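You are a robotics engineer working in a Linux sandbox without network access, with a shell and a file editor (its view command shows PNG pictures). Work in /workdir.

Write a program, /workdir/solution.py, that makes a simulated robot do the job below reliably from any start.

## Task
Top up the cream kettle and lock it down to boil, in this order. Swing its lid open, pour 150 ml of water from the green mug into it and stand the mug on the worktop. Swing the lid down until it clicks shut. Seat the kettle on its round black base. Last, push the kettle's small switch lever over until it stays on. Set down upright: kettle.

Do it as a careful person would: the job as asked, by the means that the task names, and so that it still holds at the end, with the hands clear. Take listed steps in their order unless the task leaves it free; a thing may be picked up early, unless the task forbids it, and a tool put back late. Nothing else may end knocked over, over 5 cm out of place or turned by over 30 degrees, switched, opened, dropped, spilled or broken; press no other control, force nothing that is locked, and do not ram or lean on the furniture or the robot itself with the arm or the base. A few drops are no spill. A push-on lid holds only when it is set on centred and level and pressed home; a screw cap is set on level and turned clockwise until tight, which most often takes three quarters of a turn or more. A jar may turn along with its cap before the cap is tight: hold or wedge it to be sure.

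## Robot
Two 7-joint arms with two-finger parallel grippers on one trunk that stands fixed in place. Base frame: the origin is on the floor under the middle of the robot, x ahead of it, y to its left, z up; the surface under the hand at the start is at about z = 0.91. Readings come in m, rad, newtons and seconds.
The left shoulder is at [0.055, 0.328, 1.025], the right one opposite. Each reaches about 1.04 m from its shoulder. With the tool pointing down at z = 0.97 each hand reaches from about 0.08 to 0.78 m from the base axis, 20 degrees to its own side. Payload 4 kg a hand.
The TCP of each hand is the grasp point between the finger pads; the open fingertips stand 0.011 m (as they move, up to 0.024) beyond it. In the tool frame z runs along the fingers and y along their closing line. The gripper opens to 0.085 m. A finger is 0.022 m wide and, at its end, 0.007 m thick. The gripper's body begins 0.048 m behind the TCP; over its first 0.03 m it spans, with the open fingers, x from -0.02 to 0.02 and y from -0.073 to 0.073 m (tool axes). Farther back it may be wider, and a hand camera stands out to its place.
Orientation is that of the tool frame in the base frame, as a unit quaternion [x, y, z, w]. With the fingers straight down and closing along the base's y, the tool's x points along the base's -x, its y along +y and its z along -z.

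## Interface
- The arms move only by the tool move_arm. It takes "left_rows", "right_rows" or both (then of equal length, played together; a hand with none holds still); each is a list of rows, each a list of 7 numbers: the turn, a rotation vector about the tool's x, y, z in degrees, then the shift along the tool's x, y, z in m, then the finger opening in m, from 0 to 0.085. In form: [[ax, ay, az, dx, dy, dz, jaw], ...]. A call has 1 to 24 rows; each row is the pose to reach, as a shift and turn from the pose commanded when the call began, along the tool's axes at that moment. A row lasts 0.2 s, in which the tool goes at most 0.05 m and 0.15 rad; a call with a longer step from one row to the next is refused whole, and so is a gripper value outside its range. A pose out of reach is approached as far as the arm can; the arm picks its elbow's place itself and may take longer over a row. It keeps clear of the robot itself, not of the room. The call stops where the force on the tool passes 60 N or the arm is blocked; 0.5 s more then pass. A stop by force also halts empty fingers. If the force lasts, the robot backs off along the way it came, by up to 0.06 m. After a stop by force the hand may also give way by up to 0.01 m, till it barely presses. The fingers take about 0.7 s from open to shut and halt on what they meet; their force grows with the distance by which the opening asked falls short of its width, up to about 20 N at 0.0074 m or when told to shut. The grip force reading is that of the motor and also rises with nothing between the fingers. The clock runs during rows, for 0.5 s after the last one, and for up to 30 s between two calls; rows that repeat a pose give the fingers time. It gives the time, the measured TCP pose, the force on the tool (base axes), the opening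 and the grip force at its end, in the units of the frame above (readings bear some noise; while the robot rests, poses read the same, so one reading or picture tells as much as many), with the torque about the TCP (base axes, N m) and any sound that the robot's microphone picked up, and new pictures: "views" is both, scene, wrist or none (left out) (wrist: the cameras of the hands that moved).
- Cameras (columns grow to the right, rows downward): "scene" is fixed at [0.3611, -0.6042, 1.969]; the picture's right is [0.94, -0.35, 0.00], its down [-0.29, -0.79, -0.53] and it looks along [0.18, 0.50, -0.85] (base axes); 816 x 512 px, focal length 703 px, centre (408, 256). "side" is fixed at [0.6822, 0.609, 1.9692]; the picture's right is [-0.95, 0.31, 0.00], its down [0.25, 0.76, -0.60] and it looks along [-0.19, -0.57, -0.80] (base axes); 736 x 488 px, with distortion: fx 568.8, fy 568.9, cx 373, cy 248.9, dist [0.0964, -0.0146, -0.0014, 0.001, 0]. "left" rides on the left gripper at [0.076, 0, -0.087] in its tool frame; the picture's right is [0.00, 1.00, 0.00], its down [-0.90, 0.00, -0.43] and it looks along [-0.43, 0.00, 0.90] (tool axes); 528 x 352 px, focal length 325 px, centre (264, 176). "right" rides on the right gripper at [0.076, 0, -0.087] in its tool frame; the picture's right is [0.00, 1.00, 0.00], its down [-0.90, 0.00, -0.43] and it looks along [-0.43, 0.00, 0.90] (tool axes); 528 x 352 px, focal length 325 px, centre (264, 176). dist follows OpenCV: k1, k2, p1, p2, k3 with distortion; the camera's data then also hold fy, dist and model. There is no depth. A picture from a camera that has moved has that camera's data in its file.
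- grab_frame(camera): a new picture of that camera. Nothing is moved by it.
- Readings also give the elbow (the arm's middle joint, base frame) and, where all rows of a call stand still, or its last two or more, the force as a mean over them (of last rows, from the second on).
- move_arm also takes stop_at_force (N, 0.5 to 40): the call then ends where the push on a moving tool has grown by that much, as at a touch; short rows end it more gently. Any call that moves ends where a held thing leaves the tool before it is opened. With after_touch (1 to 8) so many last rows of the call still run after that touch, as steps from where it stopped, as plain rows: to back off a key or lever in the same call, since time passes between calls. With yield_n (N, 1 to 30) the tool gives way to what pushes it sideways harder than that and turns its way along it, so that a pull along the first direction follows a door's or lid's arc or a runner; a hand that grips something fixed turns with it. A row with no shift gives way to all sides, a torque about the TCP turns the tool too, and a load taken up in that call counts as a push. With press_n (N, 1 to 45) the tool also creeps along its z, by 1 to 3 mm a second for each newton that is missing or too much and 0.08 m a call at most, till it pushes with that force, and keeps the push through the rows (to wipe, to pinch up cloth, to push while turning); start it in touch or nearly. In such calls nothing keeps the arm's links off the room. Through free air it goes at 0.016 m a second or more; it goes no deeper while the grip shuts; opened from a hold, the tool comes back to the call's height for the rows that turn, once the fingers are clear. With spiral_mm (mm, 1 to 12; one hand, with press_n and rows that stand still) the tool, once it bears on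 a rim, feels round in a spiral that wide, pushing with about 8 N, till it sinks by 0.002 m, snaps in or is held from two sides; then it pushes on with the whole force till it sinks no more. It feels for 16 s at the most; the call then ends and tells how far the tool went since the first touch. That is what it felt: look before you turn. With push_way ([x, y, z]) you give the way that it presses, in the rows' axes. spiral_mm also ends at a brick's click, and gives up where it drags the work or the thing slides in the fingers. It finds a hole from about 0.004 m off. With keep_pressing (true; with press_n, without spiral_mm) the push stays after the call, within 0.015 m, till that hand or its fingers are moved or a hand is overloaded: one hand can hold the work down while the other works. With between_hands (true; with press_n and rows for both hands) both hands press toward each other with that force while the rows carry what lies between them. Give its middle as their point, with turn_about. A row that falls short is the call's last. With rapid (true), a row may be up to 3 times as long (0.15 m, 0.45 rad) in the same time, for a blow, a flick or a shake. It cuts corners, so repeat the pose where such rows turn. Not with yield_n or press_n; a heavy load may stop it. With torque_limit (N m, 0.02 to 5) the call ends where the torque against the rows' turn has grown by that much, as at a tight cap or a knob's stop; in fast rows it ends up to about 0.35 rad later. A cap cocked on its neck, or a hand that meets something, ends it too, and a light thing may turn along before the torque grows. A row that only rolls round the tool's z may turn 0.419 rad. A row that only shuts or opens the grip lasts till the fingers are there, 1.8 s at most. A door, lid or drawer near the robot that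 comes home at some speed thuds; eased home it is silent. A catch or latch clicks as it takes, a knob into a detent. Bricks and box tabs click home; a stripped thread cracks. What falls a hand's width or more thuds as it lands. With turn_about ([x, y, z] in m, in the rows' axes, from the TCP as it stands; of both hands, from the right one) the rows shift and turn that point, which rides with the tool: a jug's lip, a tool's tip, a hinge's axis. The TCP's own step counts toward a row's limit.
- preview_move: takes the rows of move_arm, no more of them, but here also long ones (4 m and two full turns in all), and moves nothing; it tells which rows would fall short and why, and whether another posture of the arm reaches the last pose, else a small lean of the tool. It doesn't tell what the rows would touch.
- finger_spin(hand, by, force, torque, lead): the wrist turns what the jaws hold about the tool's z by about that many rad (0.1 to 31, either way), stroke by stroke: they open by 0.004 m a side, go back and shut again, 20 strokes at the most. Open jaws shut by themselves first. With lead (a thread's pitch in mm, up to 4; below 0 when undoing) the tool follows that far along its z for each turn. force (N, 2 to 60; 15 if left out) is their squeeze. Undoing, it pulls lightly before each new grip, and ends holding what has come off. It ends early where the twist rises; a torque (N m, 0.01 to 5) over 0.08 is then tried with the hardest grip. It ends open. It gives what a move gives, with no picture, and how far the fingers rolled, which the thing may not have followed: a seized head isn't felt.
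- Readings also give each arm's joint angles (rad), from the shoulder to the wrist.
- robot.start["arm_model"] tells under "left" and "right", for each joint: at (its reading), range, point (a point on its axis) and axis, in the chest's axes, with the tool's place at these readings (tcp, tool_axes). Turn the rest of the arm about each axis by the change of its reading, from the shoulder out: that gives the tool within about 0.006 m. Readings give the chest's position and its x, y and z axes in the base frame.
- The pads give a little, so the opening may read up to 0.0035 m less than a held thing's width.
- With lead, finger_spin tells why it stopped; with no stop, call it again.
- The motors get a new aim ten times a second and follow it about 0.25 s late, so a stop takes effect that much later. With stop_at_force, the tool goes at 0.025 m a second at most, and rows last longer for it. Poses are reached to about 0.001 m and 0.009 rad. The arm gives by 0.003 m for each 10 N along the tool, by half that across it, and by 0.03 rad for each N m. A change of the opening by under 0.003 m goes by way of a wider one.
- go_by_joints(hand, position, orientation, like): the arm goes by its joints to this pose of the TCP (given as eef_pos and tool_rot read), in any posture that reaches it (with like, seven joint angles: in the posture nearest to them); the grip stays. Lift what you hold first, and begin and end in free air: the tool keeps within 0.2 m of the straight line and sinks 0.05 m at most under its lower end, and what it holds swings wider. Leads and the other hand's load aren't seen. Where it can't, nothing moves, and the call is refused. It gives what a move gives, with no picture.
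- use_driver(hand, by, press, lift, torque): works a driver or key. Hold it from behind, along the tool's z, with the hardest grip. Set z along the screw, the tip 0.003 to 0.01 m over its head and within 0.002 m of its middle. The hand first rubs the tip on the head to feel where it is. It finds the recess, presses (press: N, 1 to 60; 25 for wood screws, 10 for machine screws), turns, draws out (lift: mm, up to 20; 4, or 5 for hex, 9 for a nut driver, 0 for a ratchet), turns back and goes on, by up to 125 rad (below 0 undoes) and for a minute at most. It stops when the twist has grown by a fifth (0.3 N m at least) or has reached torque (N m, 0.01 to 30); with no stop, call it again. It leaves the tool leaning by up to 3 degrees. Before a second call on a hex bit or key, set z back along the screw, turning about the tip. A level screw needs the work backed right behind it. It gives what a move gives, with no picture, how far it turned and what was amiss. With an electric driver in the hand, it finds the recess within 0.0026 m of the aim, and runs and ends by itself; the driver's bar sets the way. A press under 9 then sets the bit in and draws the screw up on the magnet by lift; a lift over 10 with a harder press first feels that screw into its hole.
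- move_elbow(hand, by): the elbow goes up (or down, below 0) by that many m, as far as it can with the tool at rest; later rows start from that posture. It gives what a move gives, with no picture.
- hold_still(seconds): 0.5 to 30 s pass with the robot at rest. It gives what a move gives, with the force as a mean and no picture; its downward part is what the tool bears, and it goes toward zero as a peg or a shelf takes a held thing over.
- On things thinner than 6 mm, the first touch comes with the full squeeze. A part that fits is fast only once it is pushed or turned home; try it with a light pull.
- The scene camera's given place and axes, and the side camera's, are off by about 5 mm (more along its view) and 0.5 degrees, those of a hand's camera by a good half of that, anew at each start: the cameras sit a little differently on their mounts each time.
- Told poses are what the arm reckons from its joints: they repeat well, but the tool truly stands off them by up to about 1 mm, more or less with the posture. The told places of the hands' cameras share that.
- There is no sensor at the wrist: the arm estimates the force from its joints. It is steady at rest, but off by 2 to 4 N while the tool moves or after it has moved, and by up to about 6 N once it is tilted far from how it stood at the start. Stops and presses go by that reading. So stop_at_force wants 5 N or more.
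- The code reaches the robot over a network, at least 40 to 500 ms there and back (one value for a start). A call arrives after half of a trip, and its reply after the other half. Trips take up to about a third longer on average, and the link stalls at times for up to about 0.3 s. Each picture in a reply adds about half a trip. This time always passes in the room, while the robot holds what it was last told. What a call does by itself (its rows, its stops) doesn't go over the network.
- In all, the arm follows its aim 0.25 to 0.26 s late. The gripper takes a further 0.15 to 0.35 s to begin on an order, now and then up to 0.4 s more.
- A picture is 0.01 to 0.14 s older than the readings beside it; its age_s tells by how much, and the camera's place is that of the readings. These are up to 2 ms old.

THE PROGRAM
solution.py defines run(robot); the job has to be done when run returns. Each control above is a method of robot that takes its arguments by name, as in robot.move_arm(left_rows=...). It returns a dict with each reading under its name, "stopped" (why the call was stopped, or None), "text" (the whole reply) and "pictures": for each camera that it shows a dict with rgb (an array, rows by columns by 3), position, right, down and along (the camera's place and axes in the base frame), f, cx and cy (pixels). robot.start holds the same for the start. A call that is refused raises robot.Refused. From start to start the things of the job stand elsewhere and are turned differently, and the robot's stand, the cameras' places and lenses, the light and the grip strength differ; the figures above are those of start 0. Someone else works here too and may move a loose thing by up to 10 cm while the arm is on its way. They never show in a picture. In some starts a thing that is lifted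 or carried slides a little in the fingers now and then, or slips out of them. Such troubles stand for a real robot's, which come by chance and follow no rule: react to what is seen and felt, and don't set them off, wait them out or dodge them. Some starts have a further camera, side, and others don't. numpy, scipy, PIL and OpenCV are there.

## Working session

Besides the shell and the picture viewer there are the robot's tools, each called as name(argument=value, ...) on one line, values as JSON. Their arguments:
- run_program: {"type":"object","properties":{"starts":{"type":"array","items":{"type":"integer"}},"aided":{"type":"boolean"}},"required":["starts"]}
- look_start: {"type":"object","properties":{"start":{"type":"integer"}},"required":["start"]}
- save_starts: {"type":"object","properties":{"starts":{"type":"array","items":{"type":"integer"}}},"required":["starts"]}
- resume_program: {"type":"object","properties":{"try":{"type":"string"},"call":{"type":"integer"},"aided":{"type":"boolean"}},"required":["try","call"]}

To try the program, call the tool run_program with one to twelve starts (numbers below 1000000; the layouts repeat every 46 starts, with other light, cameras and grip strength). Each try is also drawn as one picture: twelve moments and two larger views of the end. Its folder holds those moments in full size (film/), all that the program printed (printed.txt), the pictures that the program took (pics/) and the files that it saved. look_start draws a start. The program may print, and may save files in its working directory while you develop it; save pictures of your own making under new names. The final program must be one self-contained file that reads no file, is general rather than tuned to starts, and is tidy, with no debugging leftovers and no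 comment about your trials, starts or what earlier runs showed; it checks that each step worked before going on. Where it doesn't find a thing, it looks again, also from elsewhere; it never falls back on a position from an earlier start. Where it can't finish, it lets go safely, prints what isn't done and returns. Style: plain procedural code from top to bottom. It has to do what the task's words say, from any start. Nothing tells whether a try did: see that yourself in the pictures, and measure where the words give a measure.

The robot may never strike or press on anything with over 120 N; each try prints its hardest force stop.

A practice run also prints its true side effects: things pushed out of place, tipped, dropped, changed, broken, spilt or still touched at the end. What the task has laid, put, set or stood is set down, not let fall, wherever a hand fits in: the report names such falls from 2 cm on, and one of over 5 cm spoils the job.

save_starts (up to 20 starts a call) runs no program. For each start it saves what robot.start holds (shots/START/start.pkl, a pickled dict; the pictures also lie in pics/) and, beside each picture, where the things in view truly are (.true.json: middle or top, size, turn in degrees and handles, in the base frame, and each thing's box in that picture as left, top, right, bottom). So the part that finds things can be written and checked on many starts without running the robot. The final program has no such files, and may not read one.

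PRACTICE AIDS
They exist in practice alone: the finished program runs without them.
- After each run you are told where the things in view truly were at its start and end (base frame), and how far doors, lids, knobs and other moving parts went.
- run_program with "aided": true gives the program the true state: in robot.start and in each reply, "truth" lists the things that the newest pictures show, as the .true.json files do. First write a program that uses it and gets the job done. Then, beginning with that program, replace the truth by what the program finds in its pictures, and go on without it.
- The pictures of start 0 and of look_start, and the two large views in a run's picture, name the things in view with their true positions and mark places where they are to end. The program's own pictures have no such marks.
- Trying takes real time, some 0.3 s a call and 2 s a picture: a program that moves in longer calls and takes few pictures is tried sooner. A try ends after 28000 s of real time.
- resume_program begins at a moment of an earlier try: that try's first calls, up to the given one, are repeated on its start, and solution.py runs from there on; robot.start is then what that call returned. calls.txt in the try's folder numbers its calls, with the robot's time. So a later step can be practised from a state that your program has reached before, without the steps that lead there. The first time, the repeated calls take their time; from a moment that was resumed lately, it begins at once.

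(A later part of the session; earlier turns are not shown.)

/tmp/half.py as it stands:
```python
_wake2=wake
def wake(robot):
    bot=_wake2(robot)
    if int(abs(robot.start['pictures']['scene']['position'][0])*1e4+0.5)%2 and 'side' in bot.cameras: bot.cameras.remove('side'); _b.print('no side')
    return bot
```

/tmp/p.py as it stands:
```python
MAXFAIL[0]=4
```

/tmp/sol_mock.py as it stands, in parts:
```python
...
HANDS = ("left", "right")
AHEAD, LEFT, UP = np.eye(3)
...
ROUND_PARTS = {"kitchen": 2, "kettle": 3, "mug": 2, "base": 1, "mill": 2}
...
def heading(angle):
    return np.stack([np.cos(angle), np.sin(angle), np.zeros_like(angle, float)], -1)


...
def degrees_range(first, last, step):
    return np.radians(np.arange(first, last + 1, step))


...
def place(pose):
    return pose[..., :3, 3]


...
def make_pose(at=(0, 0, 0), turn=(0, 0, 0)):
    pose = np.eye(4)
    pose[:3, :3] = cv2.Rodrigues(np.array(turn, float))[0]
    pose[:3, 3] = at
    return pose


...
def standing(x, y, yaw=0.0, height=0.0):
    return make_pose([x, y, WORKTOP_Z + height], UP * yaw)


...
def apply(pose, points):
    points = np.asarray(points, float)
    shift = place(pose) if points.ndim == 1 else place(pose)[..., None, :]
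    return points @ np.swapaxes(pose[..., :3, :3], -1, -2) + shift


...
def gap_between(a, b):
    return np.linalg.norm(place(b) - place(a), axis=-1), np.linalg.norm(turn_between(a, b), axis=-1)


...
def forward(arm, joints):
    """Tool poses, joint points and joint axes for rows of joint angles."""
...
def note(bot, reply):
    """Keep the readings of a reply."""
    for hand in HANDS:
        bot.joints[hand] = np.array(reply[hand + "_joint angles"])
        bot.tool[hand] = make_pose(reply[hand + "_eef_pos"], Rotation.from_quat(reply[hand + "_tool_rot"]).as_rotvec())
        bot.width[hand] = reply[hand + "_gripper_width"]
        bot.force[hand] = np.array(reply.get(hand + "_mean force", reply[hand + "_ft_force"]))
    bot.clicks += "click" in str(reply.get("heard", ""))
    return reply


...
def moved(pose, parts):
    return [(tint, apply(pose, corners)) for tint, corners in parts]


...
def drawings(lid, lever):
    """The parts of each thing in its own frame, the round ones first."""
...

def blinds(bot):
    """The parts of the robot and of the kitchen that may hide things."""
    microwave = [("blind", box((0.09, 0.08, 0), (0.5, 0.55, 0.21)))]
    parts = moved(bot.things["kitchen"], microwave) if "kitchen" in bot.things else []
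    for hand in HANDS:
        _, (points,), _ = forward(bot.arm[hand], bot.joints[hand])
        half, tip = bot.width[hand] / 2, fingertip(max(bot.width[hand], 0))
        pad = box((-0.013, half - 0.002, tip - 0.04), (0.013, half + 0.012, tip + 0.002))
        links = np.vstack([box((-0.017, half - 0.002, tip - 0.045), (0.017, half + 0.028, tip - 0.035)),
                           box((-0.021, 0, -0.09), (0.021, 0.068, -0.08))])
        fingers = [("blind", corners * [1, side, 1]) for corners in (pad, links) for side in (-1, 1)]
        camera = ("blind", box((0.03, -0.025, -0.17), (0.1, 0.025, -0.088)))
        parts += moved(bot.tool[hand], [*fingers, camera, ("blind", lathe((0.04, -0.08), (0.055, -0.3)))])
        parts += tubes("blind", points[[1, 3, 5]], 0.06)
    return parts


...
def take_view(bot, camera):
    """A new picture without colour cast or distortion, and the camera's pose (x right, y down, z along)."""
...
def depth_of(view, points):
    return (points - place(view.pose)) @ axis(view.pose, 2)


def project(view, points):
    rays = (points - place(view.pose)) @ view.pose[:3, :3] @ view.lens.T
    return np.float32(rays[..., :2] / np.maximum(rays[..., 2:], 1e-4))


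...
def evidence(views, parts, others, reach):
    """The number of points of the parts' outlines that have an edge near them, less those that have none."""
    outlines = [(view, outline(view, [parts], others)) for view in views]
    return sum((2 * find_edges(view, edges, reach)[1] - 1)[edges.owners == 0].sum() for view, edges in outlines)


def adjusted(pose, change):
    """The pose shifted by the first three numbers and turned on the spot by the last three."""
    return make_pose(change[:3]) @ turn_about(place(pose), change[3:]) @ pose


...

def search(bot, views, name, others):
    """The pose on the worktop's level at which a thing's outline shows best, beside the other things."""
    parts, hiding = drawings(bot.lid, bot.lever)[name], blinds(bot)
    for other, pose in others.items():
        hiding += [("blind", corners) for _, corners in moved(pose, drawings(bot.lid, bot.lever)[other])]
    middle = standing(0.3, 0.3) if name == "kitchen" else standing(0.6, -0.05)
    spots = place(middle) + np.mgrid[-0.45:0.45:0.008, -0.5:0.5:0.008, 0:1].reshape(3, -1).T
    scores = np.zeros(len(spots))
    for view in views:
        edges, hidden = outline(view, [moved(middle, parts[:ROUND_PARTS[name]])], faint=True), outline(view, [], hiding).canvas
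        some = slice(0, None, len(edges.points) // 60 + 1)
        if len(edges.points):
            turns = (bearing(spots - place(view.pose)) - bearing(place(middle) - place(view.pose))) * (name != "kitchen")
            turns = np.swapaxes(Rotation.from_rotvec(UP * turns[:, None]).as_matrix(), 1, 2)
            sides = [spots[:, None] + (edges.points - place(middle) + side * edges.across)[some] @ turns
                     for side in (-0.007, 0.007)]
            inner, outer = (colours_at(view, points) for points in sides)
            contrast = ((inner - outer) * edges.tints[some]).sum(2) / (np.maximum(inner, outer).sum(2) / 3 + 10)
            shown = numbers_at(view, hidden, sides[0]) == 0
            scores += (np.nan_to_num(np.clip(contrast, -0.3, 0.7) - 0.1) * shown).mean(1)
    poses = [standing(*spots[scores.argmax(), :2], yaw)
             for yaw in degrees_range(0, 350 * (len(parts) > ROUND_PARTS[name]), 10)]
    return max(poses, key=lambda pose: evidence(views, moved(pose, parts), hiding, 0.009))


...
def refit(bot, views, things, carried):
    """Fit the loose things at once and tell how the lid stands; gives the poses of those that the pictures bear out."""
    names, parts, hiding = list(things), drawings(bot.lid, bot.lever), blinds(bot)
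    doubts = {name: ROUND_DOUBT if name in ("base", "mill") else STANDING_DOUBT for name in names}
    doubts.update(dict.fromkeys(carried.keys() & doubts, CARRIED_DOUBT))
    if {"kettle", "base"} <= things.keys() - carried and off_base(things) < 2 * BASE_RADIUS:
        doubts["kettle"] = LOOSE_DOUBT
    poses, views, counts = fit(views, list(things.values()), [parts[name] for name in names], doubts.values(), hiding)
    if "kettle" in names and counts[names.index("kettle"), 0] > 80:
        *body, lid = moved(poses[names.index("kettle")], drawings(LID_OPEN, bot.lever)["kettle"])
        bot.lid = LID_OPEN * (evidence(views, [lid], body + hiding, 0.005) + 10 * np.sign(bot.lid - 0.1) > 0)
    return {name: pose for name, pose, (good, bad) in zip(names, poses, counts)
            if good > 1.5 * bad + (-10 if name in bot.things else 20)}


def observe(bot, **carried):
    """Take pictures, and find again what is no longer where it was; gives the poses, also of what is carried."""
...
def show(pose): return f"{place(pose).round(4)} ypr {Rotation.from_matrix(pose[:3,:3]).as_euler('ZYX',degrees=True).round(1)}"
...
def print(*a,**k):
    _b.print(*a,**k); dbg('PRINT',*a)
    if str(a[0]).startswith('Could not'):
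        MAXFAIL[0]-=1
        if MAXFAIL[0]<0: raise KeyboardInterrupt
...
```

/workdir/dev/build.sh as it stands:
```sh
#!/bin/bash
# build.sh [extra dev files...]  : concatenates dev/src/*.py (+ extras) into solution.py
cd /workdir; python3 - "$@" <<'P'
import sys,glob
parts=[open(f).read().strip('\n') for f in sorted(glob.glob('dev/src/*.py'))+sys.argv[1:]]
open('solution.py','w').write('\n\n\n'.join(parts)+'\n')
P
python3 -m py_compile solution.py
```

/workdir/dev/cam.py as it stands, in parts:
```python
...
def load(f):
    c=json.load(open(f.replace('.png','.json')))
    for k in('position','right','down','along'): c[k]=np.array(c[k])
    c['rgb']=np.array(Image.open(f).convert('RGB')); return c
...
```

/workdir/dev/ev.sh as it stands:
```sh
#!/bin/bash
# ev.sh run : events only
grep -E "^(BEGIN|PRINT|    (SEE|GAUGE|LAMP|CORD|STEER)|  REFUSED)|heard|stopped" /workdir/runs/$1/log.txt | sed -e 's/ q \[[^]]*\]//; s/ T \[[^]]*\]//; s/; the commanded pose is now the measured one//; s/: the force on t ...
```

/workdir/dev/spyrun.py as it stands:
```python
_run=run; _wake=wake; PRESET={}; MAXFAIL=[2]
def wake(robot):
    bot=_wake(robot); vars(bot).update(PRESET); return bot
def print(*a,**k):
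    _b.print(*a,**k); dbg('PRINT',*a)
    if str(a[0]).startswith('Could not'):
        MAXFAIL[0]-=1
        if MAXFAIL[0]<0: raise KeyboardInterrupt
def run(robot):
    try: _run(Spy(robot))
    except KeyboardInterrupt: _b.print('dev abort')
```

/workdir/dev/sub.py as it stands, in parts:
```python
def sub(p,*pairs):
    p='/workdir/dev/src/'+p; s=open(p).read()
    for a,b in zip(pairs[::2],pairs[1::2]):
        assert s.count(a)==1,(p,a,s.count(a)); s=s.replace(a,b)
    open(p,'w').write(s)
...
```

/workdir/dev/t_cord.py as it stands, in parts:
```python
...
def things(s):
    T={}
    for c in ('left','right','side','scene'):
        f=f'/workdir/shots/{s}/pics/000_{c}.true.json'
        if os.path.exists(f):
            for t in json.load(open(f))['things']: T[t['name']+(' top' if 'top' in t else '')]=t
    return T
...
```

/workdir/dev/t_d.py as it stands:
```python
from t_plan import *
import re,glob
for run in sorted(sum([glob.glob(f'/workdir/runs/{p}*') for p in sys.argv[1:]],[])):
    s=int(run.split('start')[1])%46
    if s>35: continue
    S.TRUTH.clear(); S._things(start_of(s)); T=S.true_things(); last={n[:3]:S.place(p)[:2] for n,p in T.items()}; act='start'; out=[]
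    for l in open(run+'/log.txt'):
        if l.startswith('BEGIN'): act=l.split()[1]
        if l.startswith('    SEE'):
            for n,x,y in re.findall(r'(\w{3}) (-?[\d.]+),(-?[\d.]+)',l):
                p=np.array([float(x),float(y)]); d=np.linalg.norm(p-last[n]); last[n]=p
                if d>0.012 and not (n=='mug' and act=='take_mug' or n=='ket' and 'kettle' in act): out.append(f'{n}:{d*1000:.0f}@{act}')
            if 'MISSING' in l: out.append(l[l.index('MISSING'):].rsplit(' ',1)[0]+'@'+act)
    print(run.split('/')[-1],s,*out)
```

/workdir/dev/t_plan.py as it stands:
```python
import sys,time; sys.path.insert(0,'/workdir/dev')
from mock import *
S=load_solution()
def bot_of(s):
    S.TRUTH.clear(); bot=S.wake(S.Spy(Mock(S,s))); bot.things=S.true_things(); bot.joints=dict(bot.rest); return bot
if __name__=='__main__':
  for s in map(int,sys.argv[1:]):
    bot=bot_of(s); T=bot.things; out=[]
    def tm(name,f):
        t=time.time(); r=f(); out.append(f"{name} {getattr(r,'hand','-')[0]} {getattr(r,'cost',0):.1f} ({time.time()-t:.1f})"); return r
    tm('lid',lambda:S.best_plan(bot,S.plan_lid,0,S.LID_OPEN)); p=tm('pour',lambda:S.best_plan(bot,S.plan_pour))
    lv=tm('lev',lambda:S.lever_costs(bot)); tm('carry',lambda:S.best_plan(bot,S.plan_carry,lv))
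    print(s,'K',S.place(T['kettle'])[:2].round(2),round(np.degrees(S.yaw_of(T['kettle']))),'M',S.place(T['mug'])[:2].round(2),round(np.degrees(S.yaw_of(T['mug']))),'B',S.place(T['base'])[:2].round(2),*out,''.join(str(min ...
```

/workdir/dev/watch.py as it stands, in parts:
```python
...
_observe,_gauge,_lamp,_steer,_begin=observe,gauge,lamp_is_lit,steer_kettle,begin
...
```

```bash
cd /workdir/dev; SOL=/tmp/sol_mock.py python3 t_d.py 041; for r in ../runs/041*; do echo $(basename $r) $(grep GAUGE $r/log.txt | awk '{print $2}') '|' $(grep -o "OFFSEAT [0-9.]*" $r/log.txt | awk '{print $2}' | uniq | tr '\n' ' ') '|' $(grep -o "heard: [a-z, ]*" $r/log.txt | sed 's/ stopped.*//' | tr '\n' ';'); done; python3 - <<'E'
import re,glob,numpy as np
for run in sorted(glob.glob('/workdir/runs/04[01]*')):
    best={}
    for l in open(run+'/log.txt'):
        g=re.match(r' +#(\d+) \S+ \S+ \w\w (\S+) ([lr]) (\[[^]]*\]) F (\[[^]]*\])',l)
        if g and 'kettle<se' not in g[2] and 'steer' not in g[2]:
            f=np.linalg.norm(eval(g[5])); best[g[2]]=max(best.get(g[2],0),round(f))
    print(run[-15:],sorted(best.items(),key=lambda x:-x[1])[:3])
E
```

```text
041_start175225 11
041_start241004 10
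041_start379968 8
041_start389621 1
041_start48306 6
041_start545011 3
041_start564985 13
041_start706429 7
041_start711634 14
041_start803533 5
041_start82763 9
041_start943506 0
041_start175225 200.2 201.1 200.3 55.5 55.7 53.9 53.8 0.3 | 2.8 2.9 2.5 | heard: click;heard: click;
041_start241004 201.0 199.7 200.5 50.9 52.0 | 3.8 3.7 3.5 3.8 | heard: click;heard: click;
041_start379968 199.7 199.6 200.7 200.0 200.3 201.3 54.8 52.0 | 4.5 3.0 2.6 4.4 | heard: click;heard: click;
041_start389621 200.5 200.1 198.0 200.5 201.4 201.8 53.1 53.9 | 3.0 2.3 1.9 2.9 | heard: click;heard: click;
041_start48306 200.0 200.4 201.0 199.8 200.2 200.1 52.3 50.9 | 2.8 1.9 1.1 3.0 | heard: click;heard: click;
041_start545011 199.2 200.1 199.5 200.7 200.1 200.0 48.7 50.6 47.2 48.3 48.1 | 8.2 7.9 8.2 8.1 | heard: click;heard: click;
041_start564985 201.8 201.4 197.1 199.2 200.5 199.6 50.4 50.9 | 14.7 15.7 15.0 15.1 | heard: click;heard: click;
041_start706429 201.5 200.5 201.7 199.9 200.8 198.7 48.2 49.1 | 5.0 3.6 3.2 4.7 | heard: click;heard: click;
041_start711634 202.3 201.8 206.5 200.1 200.1 200.7 53.2 52.2 | 3.2 3.7 3.3 3.0 | heard: click;heard: click;
041_start803533 201.7 201.7 200.4 54.4 54.7 | 5.1 3.9 5.2 | heard: click;heard: click;
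041_start82763 198.3 198.4 198.4 200.7 200.6 200.3 50.8 51.1 | 5.4 3.9 3.5 5.3 | heard: click;heard: click;
041_start943506 198.9 198.8 197.4 200.3 200.6 199.8 201.0 199.8 201.7 53.6 54.1 | 5.1 3.5 3.1 4.8 | heard: click;heard: click;
040_start102224 [('feel<swing_lid', 12), ('swing_lid<open_lid', 11), ('set_jaw<pinch', 8)]
040_start153337 [('carry_mug<pour', 7), ('swing<rest', 6), ('pause<rest', 6)]
040_start204428 [('carry_mug<pour', 8), ('pause<pour', 8), ('tip_mug<pour', 8)]
040_start255548 [('feel<swing_lid', 7), ('feel<switch_on', 7), ('feel<reach', 6)]
040_start306651 [('carry_mug<pour', 8), ('feel<swing_lid', 7), ('pause<pour', 7)]
040_start357758 [('feel<reach', 7), ('set_jaw<pinch', 7), ('carry_mug<shift_mug', 7)]
040_start408877 [('carry_mug<pour', 8), ('pause<pour', 8), ('carry_mug<shift_mug', 7)]
/040_start51131 [('feel<swing_lid', 9), ('swing_lid<open_lid', 8), ('feel<switch_on', 7)]
041_start175225 [('swing<rest', 7), ('feel<swing_lid', 7), ('carry_mug<pour', 7)]
041_start241004 [('carry_mug<pour', 8), ('pause<pour', 8), ('feel<swing_lid', 7)]
041_start379968 [('carry_mug<pour', 8), ('tip_mug<pour', 8), ('carry_mug<shift_mug', 7)]
041_start389621 [('carry_mug<stand_mug', 8), ('carry_mug<pour', 8), ('pause<pour', 8)]
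/041_start48306 [('swing_lid<open_lid', 8), ('carry_mug<pour', 8), ('pause<pour', 8)]
041_start545011 [('set_jaw<begin', 7), ('feel<reach', 7), ('set_jaw<pinch', 7)]
041_start564985 [('swing_lid<open_lid', 9), ('feel<swing_lid', 9), ('carry_mug<shift_mug', 8)]
041_start706429 [('feel<switch_on', 8), ('carry_mug<shift_mug', 6), ('carry_mug<stand_mug', 6)]
041_start711634 [('carry_mug<pour', 8), ('tip_mug<pour', 8), ('feel<swing_lid', 7)]
041_start803533 [('feel<switch_on', 8), ('tip_mug<pour', 7), ('pause<begin', 6)]
/041_start82763 [('carry_mug<pour', 10), ('swing_lid<open_lid', 9), ('feel<swing_lid', 8)]
041_start943506 [('feel<swing_lid', 9), ('feel<switch_on', 9), ('carry_mug<pour', 8)]
```

```bash
cd /workdir/dev; head -c 1800 t_o.py; echo; echo ----; head -c 1500 t_g.py
```

```text
# t_o.py run who nth... : replay the observations of a run offline and draw the fits
from vis import *
def groups(run):
    G=[g for g in gl.grabs(run) if g['who'][1]=='observe']; n=len({g['cam'] for g in G})
    return [G[i:i+n] for i in range(0,len(G),n)]
def setup(run,k,cams=None):
    A=groups(run); bot,T=from_grabs(A[0],0); [S.take_view(bot,c) for c in bot.cameras]; casts=bot.casts
    bot,T=from_grabs(A[k],0); bot.casts=casts; bot.things=dict(T); bot.lid=S.LID_OPEN*(S.TRUTH['kettle lid']['now']>40)
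    if cams: bot.cameras=cams
    return bot,T
def draw(bot,T,size=380):
    V=[S.take_view(bot,c) for c in bot.cameras]; names=['kettle','base','mug','mill']; D=S.drawings(bot.lid,0)
    P,V,cnt=S.fit(V,[T[n] for n in names],[D[n] for n in names],[S.CARRIED_DOUBT,S.ROUND_DOUBT,S.STANDING_DOUBT,S.ROUND_DOUBT],S.blinds(bot))
    print([err(p,T[n]) for p,n in zip(P,names)],cnt.round().tolist())
    return [overlay(v,[S.moved(p,D[n]) for p,n in zip(P[:2],names)],S.blinds(bot),size,True) for v in V]
if __name__=='__main__':
    run=sys.argv[1]; A=groups(run); ks=[k for k,a in enumerate(A) if a[-1]['truth']['kettle']['centre'][2]>1.02]; print(ks)
    tiles=[]
    for i in sys.argv[2:]: tiles+=draw(*setup(run,ks[int(i)]))
    gl.sheet(tiles,4)

----
from vis import *
def gauges(run):
    G=gl.grabs(run); casts={}
    for g in G[:4]:
        bot,T=from_grabs(G[:4],0); [S.take_view(bot,c) for c in bot.cameras]; casts=bot.casts
    grip=None
    for g in G:
        if g['who'][1]!='gauge': continue
        bot,T=from_grabs([g],0); bot.casts=casts; h=g['cam']; m=g['truth']['mug']
        if m['centre'][2]<0.96 and 'mug' in g['fresh']: grip=np.linalg.inv(T['mug'])@bot.tool[h]
        yield g,bot,h,bot.tool[h]@np.linalg.inv(grip)
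if __name__=='__main__':
    tiles=[];lab=[]
    for run in sys.argv[1:]:
        for g,bot,h,mug in gauges(run):
            M,w=S.gauge(bot,h,mug); v=S.take_view(bot,h)
            lev=w/1e6/np.pi/S.MUG_BORE**2+S.MUG_FLOOR_Z
            a=S.project(v,S.apply(M,S.lathe(S.MUG_RIM))); b=S.project(v,S.apply(M,S.UP*lev)+S.lathe((S.MUG_BORE,0)))
            o=np.maximum(a.min(0)-6,0).astype(int); hi=(a.max(0)+6).astype(int); sc=300/(hi-o).max()
            im=cv2.resize(np.clip(v.rgb*1.2,0,255).astype(np.uint8)[o[1]:hi[1],o[0]:hi[0]],None,fx=sc,fy=sc,interpolation=cv2.INTER_CUBIC)
            for P,c in((a,(255,0,0)),(b,(255,255,0))):
                for p in (P-o+0.5)*sc-0.5: cv2.circle(im,(int(round(p[0])),int(round(p[1]))),1,c,-1)
            tiles.append(im); lab.append(f"{run[9:]} {w:.0f}")
    gl.sheet(tiles,5,labels=lab)
```

```bash
cd /workdir/dev; cat > t_mv.py <<'E'
# replay the looks of unaided runs with one thing believed to be up to 10 cm from where it is
from t_plan import *
import re,glob
def obs_of(run):
    G=[pickle.load(open(f,'rb')) for f in sorted(glob.glob(run+'/g*.pkl'))]; G=[g for g in G if g['who'][1]=='observe']; n=len({g['cam'] for g in G})
    L=[l for l in open(run+'/log.txt') if l.startswith('    SEE')]; N={k[:3]:k for k in('kitchen',*S.LOOSE_THINGS)}
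    acts=[];a='start';k=0
    for l in open(run+'/log.txt'):
        if l.startswith('BEGIN'): a=l.split()[1];k=0
        if l.startswith('    SEE'): acts.append((a,k)); k+=1
    for i,l in enumerate(L):
        T={N[a]:S.standing(float(x),float(y),np.radians(float(w or 0))) for a,x,y,w in re.findall(r'(\w{3}) (-?[\d.]+),(-?[\d.]+)(?: y(-?\d+))?',l)}
        yield G[i*n:i*n+n],T,S.LID_OPEN*('lid 82' in l),acts[i],'OFFSEAT' in l
class R:
    def grab_frame(s,camera): return dict(pictures={camera:s.p[camera]})
def setup(bot,G):
    bot.robot=R(); bot.robot.p={g['cam']:g['pic'] for g in G}; bot.cameras=list(bot.robot.p); S.note(bot,G[-1]['last'])
if __name__=='__main__':
  for run in sorted(sum([glob.glob(f'/workdir/runs/{p}*') for p in sys.argv[1:]],[])):
    s=int(run.split('start')[1]); rng=np.random.default_rng(s); bot=bot_of(s%46%36); bad=[]; n=0
    for i,(G,T,lid,(act,k),seated) in enumerate(obs_of(run)):
        setup(bot,G)
        if not i: [S.take_view(bot,c) for c in bot.cameras]
        if k>1 or seated or not i: continue
        for name in ('mug','kettle','base'):
            d=rng.uniform(0.02,0.1); bot.things={**T,name:S.adjusted(T[name],[*d*S.heading(rng.uniform(0,6.28)),0,0,rng.uniform(-0.5,0.5)*(name!='base')*rng.integers(2)])}; bot.lid=lid
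            seen=S._observe(bot); n+=1
            for m in ('mug','kettle','base'):
                if m not in seen: bad.append(f'{i}:{act[:7]}{k} {name[:3]}+{d*1000:.0f}:lost {m[:3]}')
                else:
                    e,a=S.gap_between(seen[m],T[m])
                    if e>0.005 or a>0.1 and m!='base': bad.append(f'{i}:{act[:7]}{k} {name[:3]}+{d*1000:.0f}:WRONG {m[:3]} {e*1000:.0f}mm {np.degrees(a):.0f}d')
            if bot.lid!=lid: bad.append(f'{i}:{act[:7]}{k} {name[:3]}+{d*1000:.0f}:LID')
    print(run[-12:],len(bot.cameras),n,' | '.join(bad),flush=True)
E
export SOL=/tmp/sol_mock.py; (timeout 570 python3 t_mv.py 040_start[123] > /tmp/a.txt 2>&1 & timeout 570 python3 t_mv.py 041_start[789] > /tmp/b.txt 2>&1; wait; cat /tmp/a.txt /tmp/b.txt | cut -c1-700)
```

```text
Traceback (most recent call last):
  File "/workdir/dev/t_mv.py", line 27, in <module>
    seen=S._observe(bot); n+=1
         ^^^^^^^^^^
AttributeError: module 'sol' has no attribute '_observe'. Did you mean: 'observe'?
Traceback (most recent call last):
  File "/workdir/dev/t_mv.py", line 27, in <module>
    seen=S._observe(bot); n+=1
         ^^^^^^^^^^
AttributeError: module 'sol' has no attribute '_observe'. Did you mean: 'observe'?
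```

```bash
cd /workdir/dev; sed -i 's/S._observe/S.observe/' t_mv.py; export SOL=/tmp/sol_mock.py OMP_NUM_THREADS=1 OPENBLAS_NUM_THREADS=1; (timeout 570 python3 t_mv.py 040_start[123] > /tmp/a.txt 2>&1 & timeout 570 python3 t_mv.py 041_start[789] > /tmp/b.txt 2>&1; wait; cat /tmp/a.txt /tmp/b.txt | cut -c1-700)
```

```text
_start102224 4 36 2:swing_l1 mug+37:WRONG mug 4mm 34d
_start153337 4 48 1:take_mu0 mug+28:WRONG mug 1mm 13d | 2:take_mu1 mug+21:WRONG mug 1mm 11d | 7:slide_k0 mug+27:WRONG mug 0mm 42d
_start204428 3 48 2:take_mu1 mug+60:WRONG mug 0mm 160d | 10:swing_l0 bas+50:WRONG bas 11mm 0d | 19:swing_l1 mug+27:WRONG mug 1mm 32d
_start255548 3 42 1:slide_k0 mug+78:WRONG mug 2mm 169d | 2:slide_k1 mug+83:WRONG mug 3mm 166d | 4:swing_l0 mug+86:WRONG mug 1mm 167d | 5:swing_l1 mug+74:WRONG mug 1mm 166d | 15:swing_l0 ket+47:WRONG ket 8mm 0d
_start306651 4 54 21:swing_l0 mug+21:WRONG mug 1mm 41d | 21:swing_l0 ket+28:WRONG ket 0mm 6d
_start357758 3 42 1:take_mu0 mug+81:lost mug
_start706429 3 36 1:take_mu0 bas+42:WRONG bas 6mm 0d
_start711634 4 42 1:take_mu0 mug+27:WRONG mug 1mm 21d | 18:slide_k0 bas+46:WRONG bas 9mm 0d
_start803533 4 24 
1_start82763 3 42 2:take_mu1 mug+27:WRONG mug 1mm 40d | 15:swing_l0 bas+29:WRONG bas 9mm 0d
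_start943506 3 42 1:take_mu0 mug+86:WRONG mug 1mm 126d | 2:take_mu1 mug+64:WRONG mug 0mm 124d | 5:take_mu1 mug+23:WRONG mug 2mm 7d | 10:swing_l0 ket+22:WRONG ket 1mm 9d | 18:swing_l0 ket+55:WRONG mug 5mm 1d | 18:swing_l0 ket+55:WRONG ket 5mm 0d | 22:carry_k1 bas+31:WRONG bas 5mm 0d
```

```bash
cd /workdir/dev; cp -r src src_v7; python3 - <<'E'
from sub import *
sub('50_see.py','''def blinds(bot):
    """The parts of the robot and of the kitchen that may hide things."""
''','''def blinds(bot, **things):
    """The parts of the robot, of the kitchen and of the things given, as far as they may hide something."""
''','''    for hand in HANDS:
        _, (points,), _ = forward(bot.arm[hand], bot.joints[hand])
''','''    for name, pose in things.items():
        parts += [("blind", corners) for _, corners in moved(pose, drawings(bot.lid, bot.lever)[name])]
    for hand in HANDS:
        _, (points,), _ = forward(bot.arm[hand], bot.joints[hand])
''','''    parts, hiding = drawings(bot.lid, bot.lever)[name], blinds(bot)
    for other, pose in others.items():
        hiding += [("blind", corners) for _, corners in moved(pose, drawings(bot.lid, bot.lever)[other])]
''','''    parts, hiding = drawings(bot.lid, bot.lever)[name], blinds(bot, **others)
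''','''    poses = [standing(*spots[scores.argmax(), :2], yaw)
             for yaw in degrees_range(0, 350 * (len(parts) > ROUND_PARTS[name]), 10)]
    return max(poses, key=lambda pose: evidence(views, moved(pose, parts), hiding, 0.009))
''','''    pose = make_pose(spots[scores.argmax()])
    return best_turned(views, pose, parts, hiding, 0.009) if len(parts) > ROUND_PARTS[name] else pose
''','''def search(bot, views, name, others):''','''def best_turned(views, pose, parts, hiding, reach, least_gain=0):
    """The pose, turned on the spot to where the parts' outlines show best, if that gains enough."""
    poses = [pose, *(pose @ make_pose(turn=UP * turn) for turn in degrees_range(10, 350, 10))]
    return max(poses, key=lambda turned: evidence(views, moved(turned, parts), hiding, reach) + least_gain * (turned is pose))


def search(bot, views, name, others):''','''    return {name: pose for name, pose, (good, bad) in zip(names, poses, counts)
            if good > 1.5 * bad + (-10 if name in bot.things else 20)}
''','''    seen = {name: pose for name, pose, (good, bad) in zip(names, poses, counts)
            if good > 1.5 * bad + (-10 if name in bot.things else 20)}
    if "mug" in seen.keys() - carried:
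        mug = seen.pop("mug")
        seen["mug"] = best_turned(views, mug, parts["mug"], blinds(bot, **seen), 0.004, 15)
    return seen
''')
E
./build.sh dev/dbg.py dev/spyrun.py; cp ../solution.py /tmp/sol_mock.py
python3 - <<'E'
s=open('/workdir/dev/t_mv.py').read()
s=s.replace("""        for name in ('mug','kettle','base'):
            d=rng.uniform(0.02,0.1); bot.things={**T,name:S.adjusted(T[name],[*d*S.heading(rng.uniform(0,6.28)),0,0,rng.uniform(-0.5,0.5)*(name!='base')*rng.integers(2)])}; bot.lid=lid
""","""        for name,d,turn in (('mug',0,0),('mug',0.001,rng.uniform(0.5,5.8)),('mug',rng.uniform(0.02,0.1),rng.uniform(-0.5,0.5))):
            bot.things={**T,name:S.adjusted(T[name],[*d*S.heading(rng.uniform(0,6.28)),0,0,turn])}; bot.lid=lid
""").replace("if k>1 or seated or not i: continue","if G[0]['who'][1:]!=['observe'] or seated or k>1 and act in('take_mug','carry_kettle') and min(bot.width.values())<0.0845 : continue")
open('/workdir/dev/t_mv2.py','w').write(s)
E
export SOL=/tmp/sol_mock.py OMP_NUM_THREADS=1 OPENBLAS_NUM_THREADS=1; time (timeout 570 python3 t_mv2.py 040_start[123] > /tmp/a.txt 2>&1 & timeout 570 python3 t_mv2.py 041_start[789] > /tmp/b.txt 2>&1; wait; cat /tmp/a.txt /tmp/b.txt | cut -c1-700)
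```

```text
_start102224 4 54 
_start153337 4 72 14:take_mu1 mug+1:WRONG mug 0mm 6d
_start204428 3 72 2:take_mu1 mug+1:WRONG mug 0mm 160d
_start255548 3 57 
_start306651 4 81 
_start357758 3 63 1:take_mu0 mug+1:lost mug | 1:take_mu0 mug+87:lost mug | 2:take_mu1 mug+1:WRONG mug 1mm 7d | 5:slide_k1 mug+25:WRONG mug 1mm 8d
_start706429 3 54 13:swing_l1 mug+1:WRONG mug 0mm 6d
_start711634 4 63 
_start803533 4 33 
1_start82763 3 63 
_start943506 3 63 0:start0 mug+0:WRONG mug 1mm 134d | 0:start0 mug+1:WRONG mug 1mm 126d | 0:start0 mug+67:WRONG mug 1mm 126d | 1:take_mu0 mug+0:WRONG mug 1mm 121d | 1:take_mu0 mug+1:WRONG mug 0mm 123d | 1:take_mu0 mug+47:WRONG mug 1mm 125d | 2:take_mu1 mug+0:WRONG mug 0mm 121d | 2:take_mu1 mug+1:WRONG mug 0mm 123d | 2:take_mu1 mug+36:WRONG mug 0mm 124d
real	7m27.696s
user	12m25.203s
sys	0m13.486s
```

```bash
cd /workdir/dev; ./ev.sh 041_start943506 130 | head -14; cat > /tmp/t.py <<'E'
import sys; sys.path.insert(0,'/workdir/dev')
from t_mv import *
from PIL import Image
import cv2
tiles=[]
for run,idx in (('041_start943506',0),('040_start357758',1),('040_start204428',2)):
    bot=bot_of(0)
    for i,(G,T,lid,act,seated) in enumerate(obs_of('/workdir/runs/'+run)):
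        setup(bot,G)
        if not i: [S.take_view(bot,c) for c in bot.cameras]
        if i==idx:
            bot.things={} if not idx else dict(T); t=time.time(); seen=S.observe(bot); print(run,S.show(seen['mug']),time.time()-t)
            for c in bot.cameras:
                v=S.take_view(bot,c); u=S.project(v,S.apply(T['mug'],[0,0,0.05])); r=0.12*v.lens[0,0]/S.depth_of(v,S.place(T['mug']))
                tiles.append(np.array(Image.fromarray(np.clip(v.rgb,0,255).astype('uint8')).crop((u[0]-r,u[1]-r,u[0]+r,u[1]+r)).resize((260,260),Image.BICUBIC)))
            break
Image.fromarray(np.vstack([np.hstack(tiles[i:i+3]) for i in (0,3,6)])).save('/tmp/v.png')
E
SOL=/tmp/sol_mock.py python3 /tmp/t.py
```

```text
 SEE kit 0.229,0.381 | mug 0.371,0.139 y108 | mil 0.750,-0.012 | ket 0.602,-0.156 y-173 | bas 0.576,0.239 lid 0 None 2.8s
BEGIN take_mug right 8.0
 SEE kit 0.229,0.381 | mug 0.371,0.141 y113 | mil 0.749,-0.013 | ket 0.600,-0.156 y-173 | bas 0.575,0.239 lid 0 None 0.2s
 SEE kit 0.229,0.381 | mug 0.371,0.141 y115 | mil 0.750,-0.013 | ket 0.601,-0.156 y-173 | bas 0.576,0.239 lid 0 None 0.2s
 GAUGE 198.9 ml [ 1.9 1.7 -2.6] [ 1.1 -0.2 0. ]
 GAUGE 198.8 ml [0.1 0.4 0.1] [ 0.1 -0.1 -0. ]
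 GAUGE 197.4 ml [-0. -2.8 -0.6] [ 0.1 -0.1 -0. ]
 #30 97.6 (223) mo feel<stand_mug r [0.4204, 0.1295, 0.9847] F [0.6, -0.3, -1.3] w 0.0784 27.7 stopped in row 6 (right hand) touch
 SEE kit 0.229,0.381 | mil 0.750,-0.012 | ket 0.602,-0.156 y-173 | bas 0.576,0.240 | mug 0.421,0.130 y141 lid 0 None 1.1s
BEGIN take_mug left 8.1
 SEE kit 0.229,0.381 | mil 0.750,-0.012 | ket 0.603,-0.156 y-173 | bas 0.577,0.239 | mug 0.421,0.130 y141 lid 0 None 0.2s
 SEE kit 0.229,0.381 | mil 0.751,-0.012 | ket 0.603,-0.155 y-173 | bas 0.577,0.241 | mug 0.421,0.130 y141 lid 0 None 0.2s
 GAUGE 200.3 ml [ 1. -0.7 -2.5] [-0.1 -0.7 0. ]
 GAUGE 200.6 ml [ 0.8 0.4 -0.2] [-0. -0.3 -0. ]
041_start943506 [0.3708 0.139  0.91  ] ypr [-120.6    0.     0. ] 3.635939359664917
040_start357758 [0.2756 0.1059 0.91  ] ypr [40.6  0.   0. ] 0.6056153774261475
040_start204428 [0.5841 0.2446 0.91  ] ypr [-120.4    0.     0. ] 0.6171226501464844
```

View /tmp/v.png

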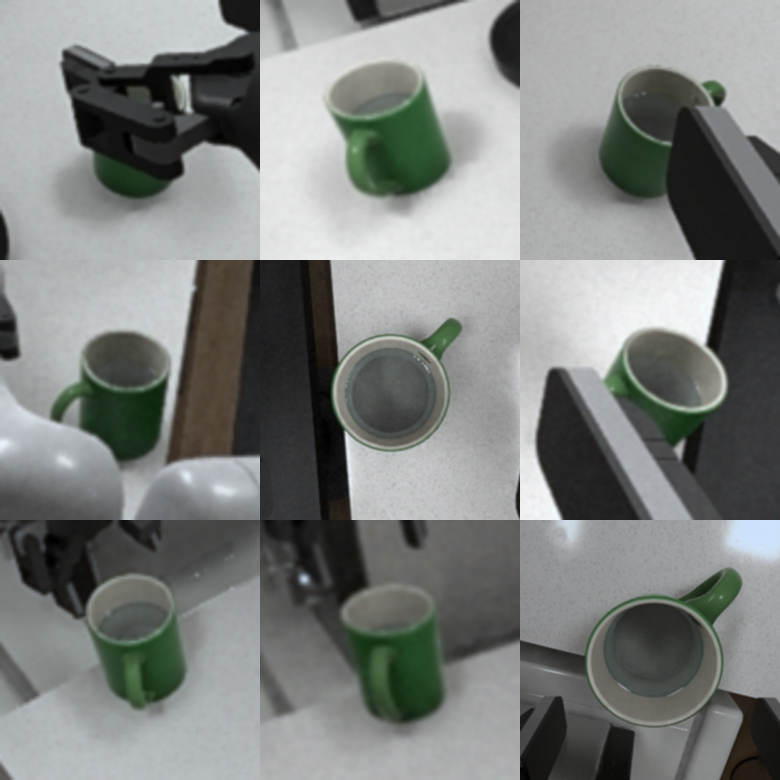

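```bash
cd /workdir/dev; python3 - <<'E'
from sub import *
sub('50_see.py','blinds(bot, **seen), 0.004, 15)','blinds(bot, **seen), 0.006, 12)')
E
./build.sh dev/dbg.py dev/spyrun.py; cp ../solution.py /tmp/sol_mock.py; export SOL=/tmp/sol_mock.py OMP_NUM_THREADS=1 OPENBLAS_NUM_THREADS=1; sed -i 's/a>0.1 and/a>0.15 and/' t_mv2.py; time (timeout 570 python3 t_mv2.py 040_start[2345] > /tmp/a.txt 2>&1 & timeout 570 python3 t_mv2.py 041_start[12345] > /tmp/b.txt 2>&1; wait; cat /tmp/a.txt /tmp/b.txt | cut -c1-500)
```

```text
_start204428 3 72 2:take_mu1 mug+1:WRONG mug 0mm 160d
_start255548 3 57 
_start306651 4 81 
_start357758 3 63 1:take_mu0 mug+1:lost mug | 1:take_mu0 mug+87:lost mug | 4:slide_k0 mug+1:WRONG mug 2mm 11d | 7:swing_l0 mug+1:WRONG mug 1mm 9d
_start408877 3 54 0:start0 mug+1:WRONG mug 1mm 160d
0_start51131 3 72 25:carry_k1 mug+1:WRONG mug 1mm 157d
_start175225 3 60 
_start241004 4 51 
_start379968 3 63 
_start389621 4 63 
1_start48306 4 60 
_start545011 3 63 
_start564985 4 60 20:carry_k2 mug+0:lost ket | 20:carry_k2 mug+1:lost ket | 20:carry_k2 mug+56:lost ket | 21:carry_k3 mug+0:lost ket | 21:carry_k3 mug+1:lost ket | 21:carry_k3 mug+99:lost ket
real	6m59.410s
user	12m23.408s
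sys	0m12.014s
```

```bash
cd /workdir/dev; ./build.sh dev/dbg.py dev/spyrun.py dev/watch.py /tmp/p.py /tmp/half.py
```

```text
(no output)
```

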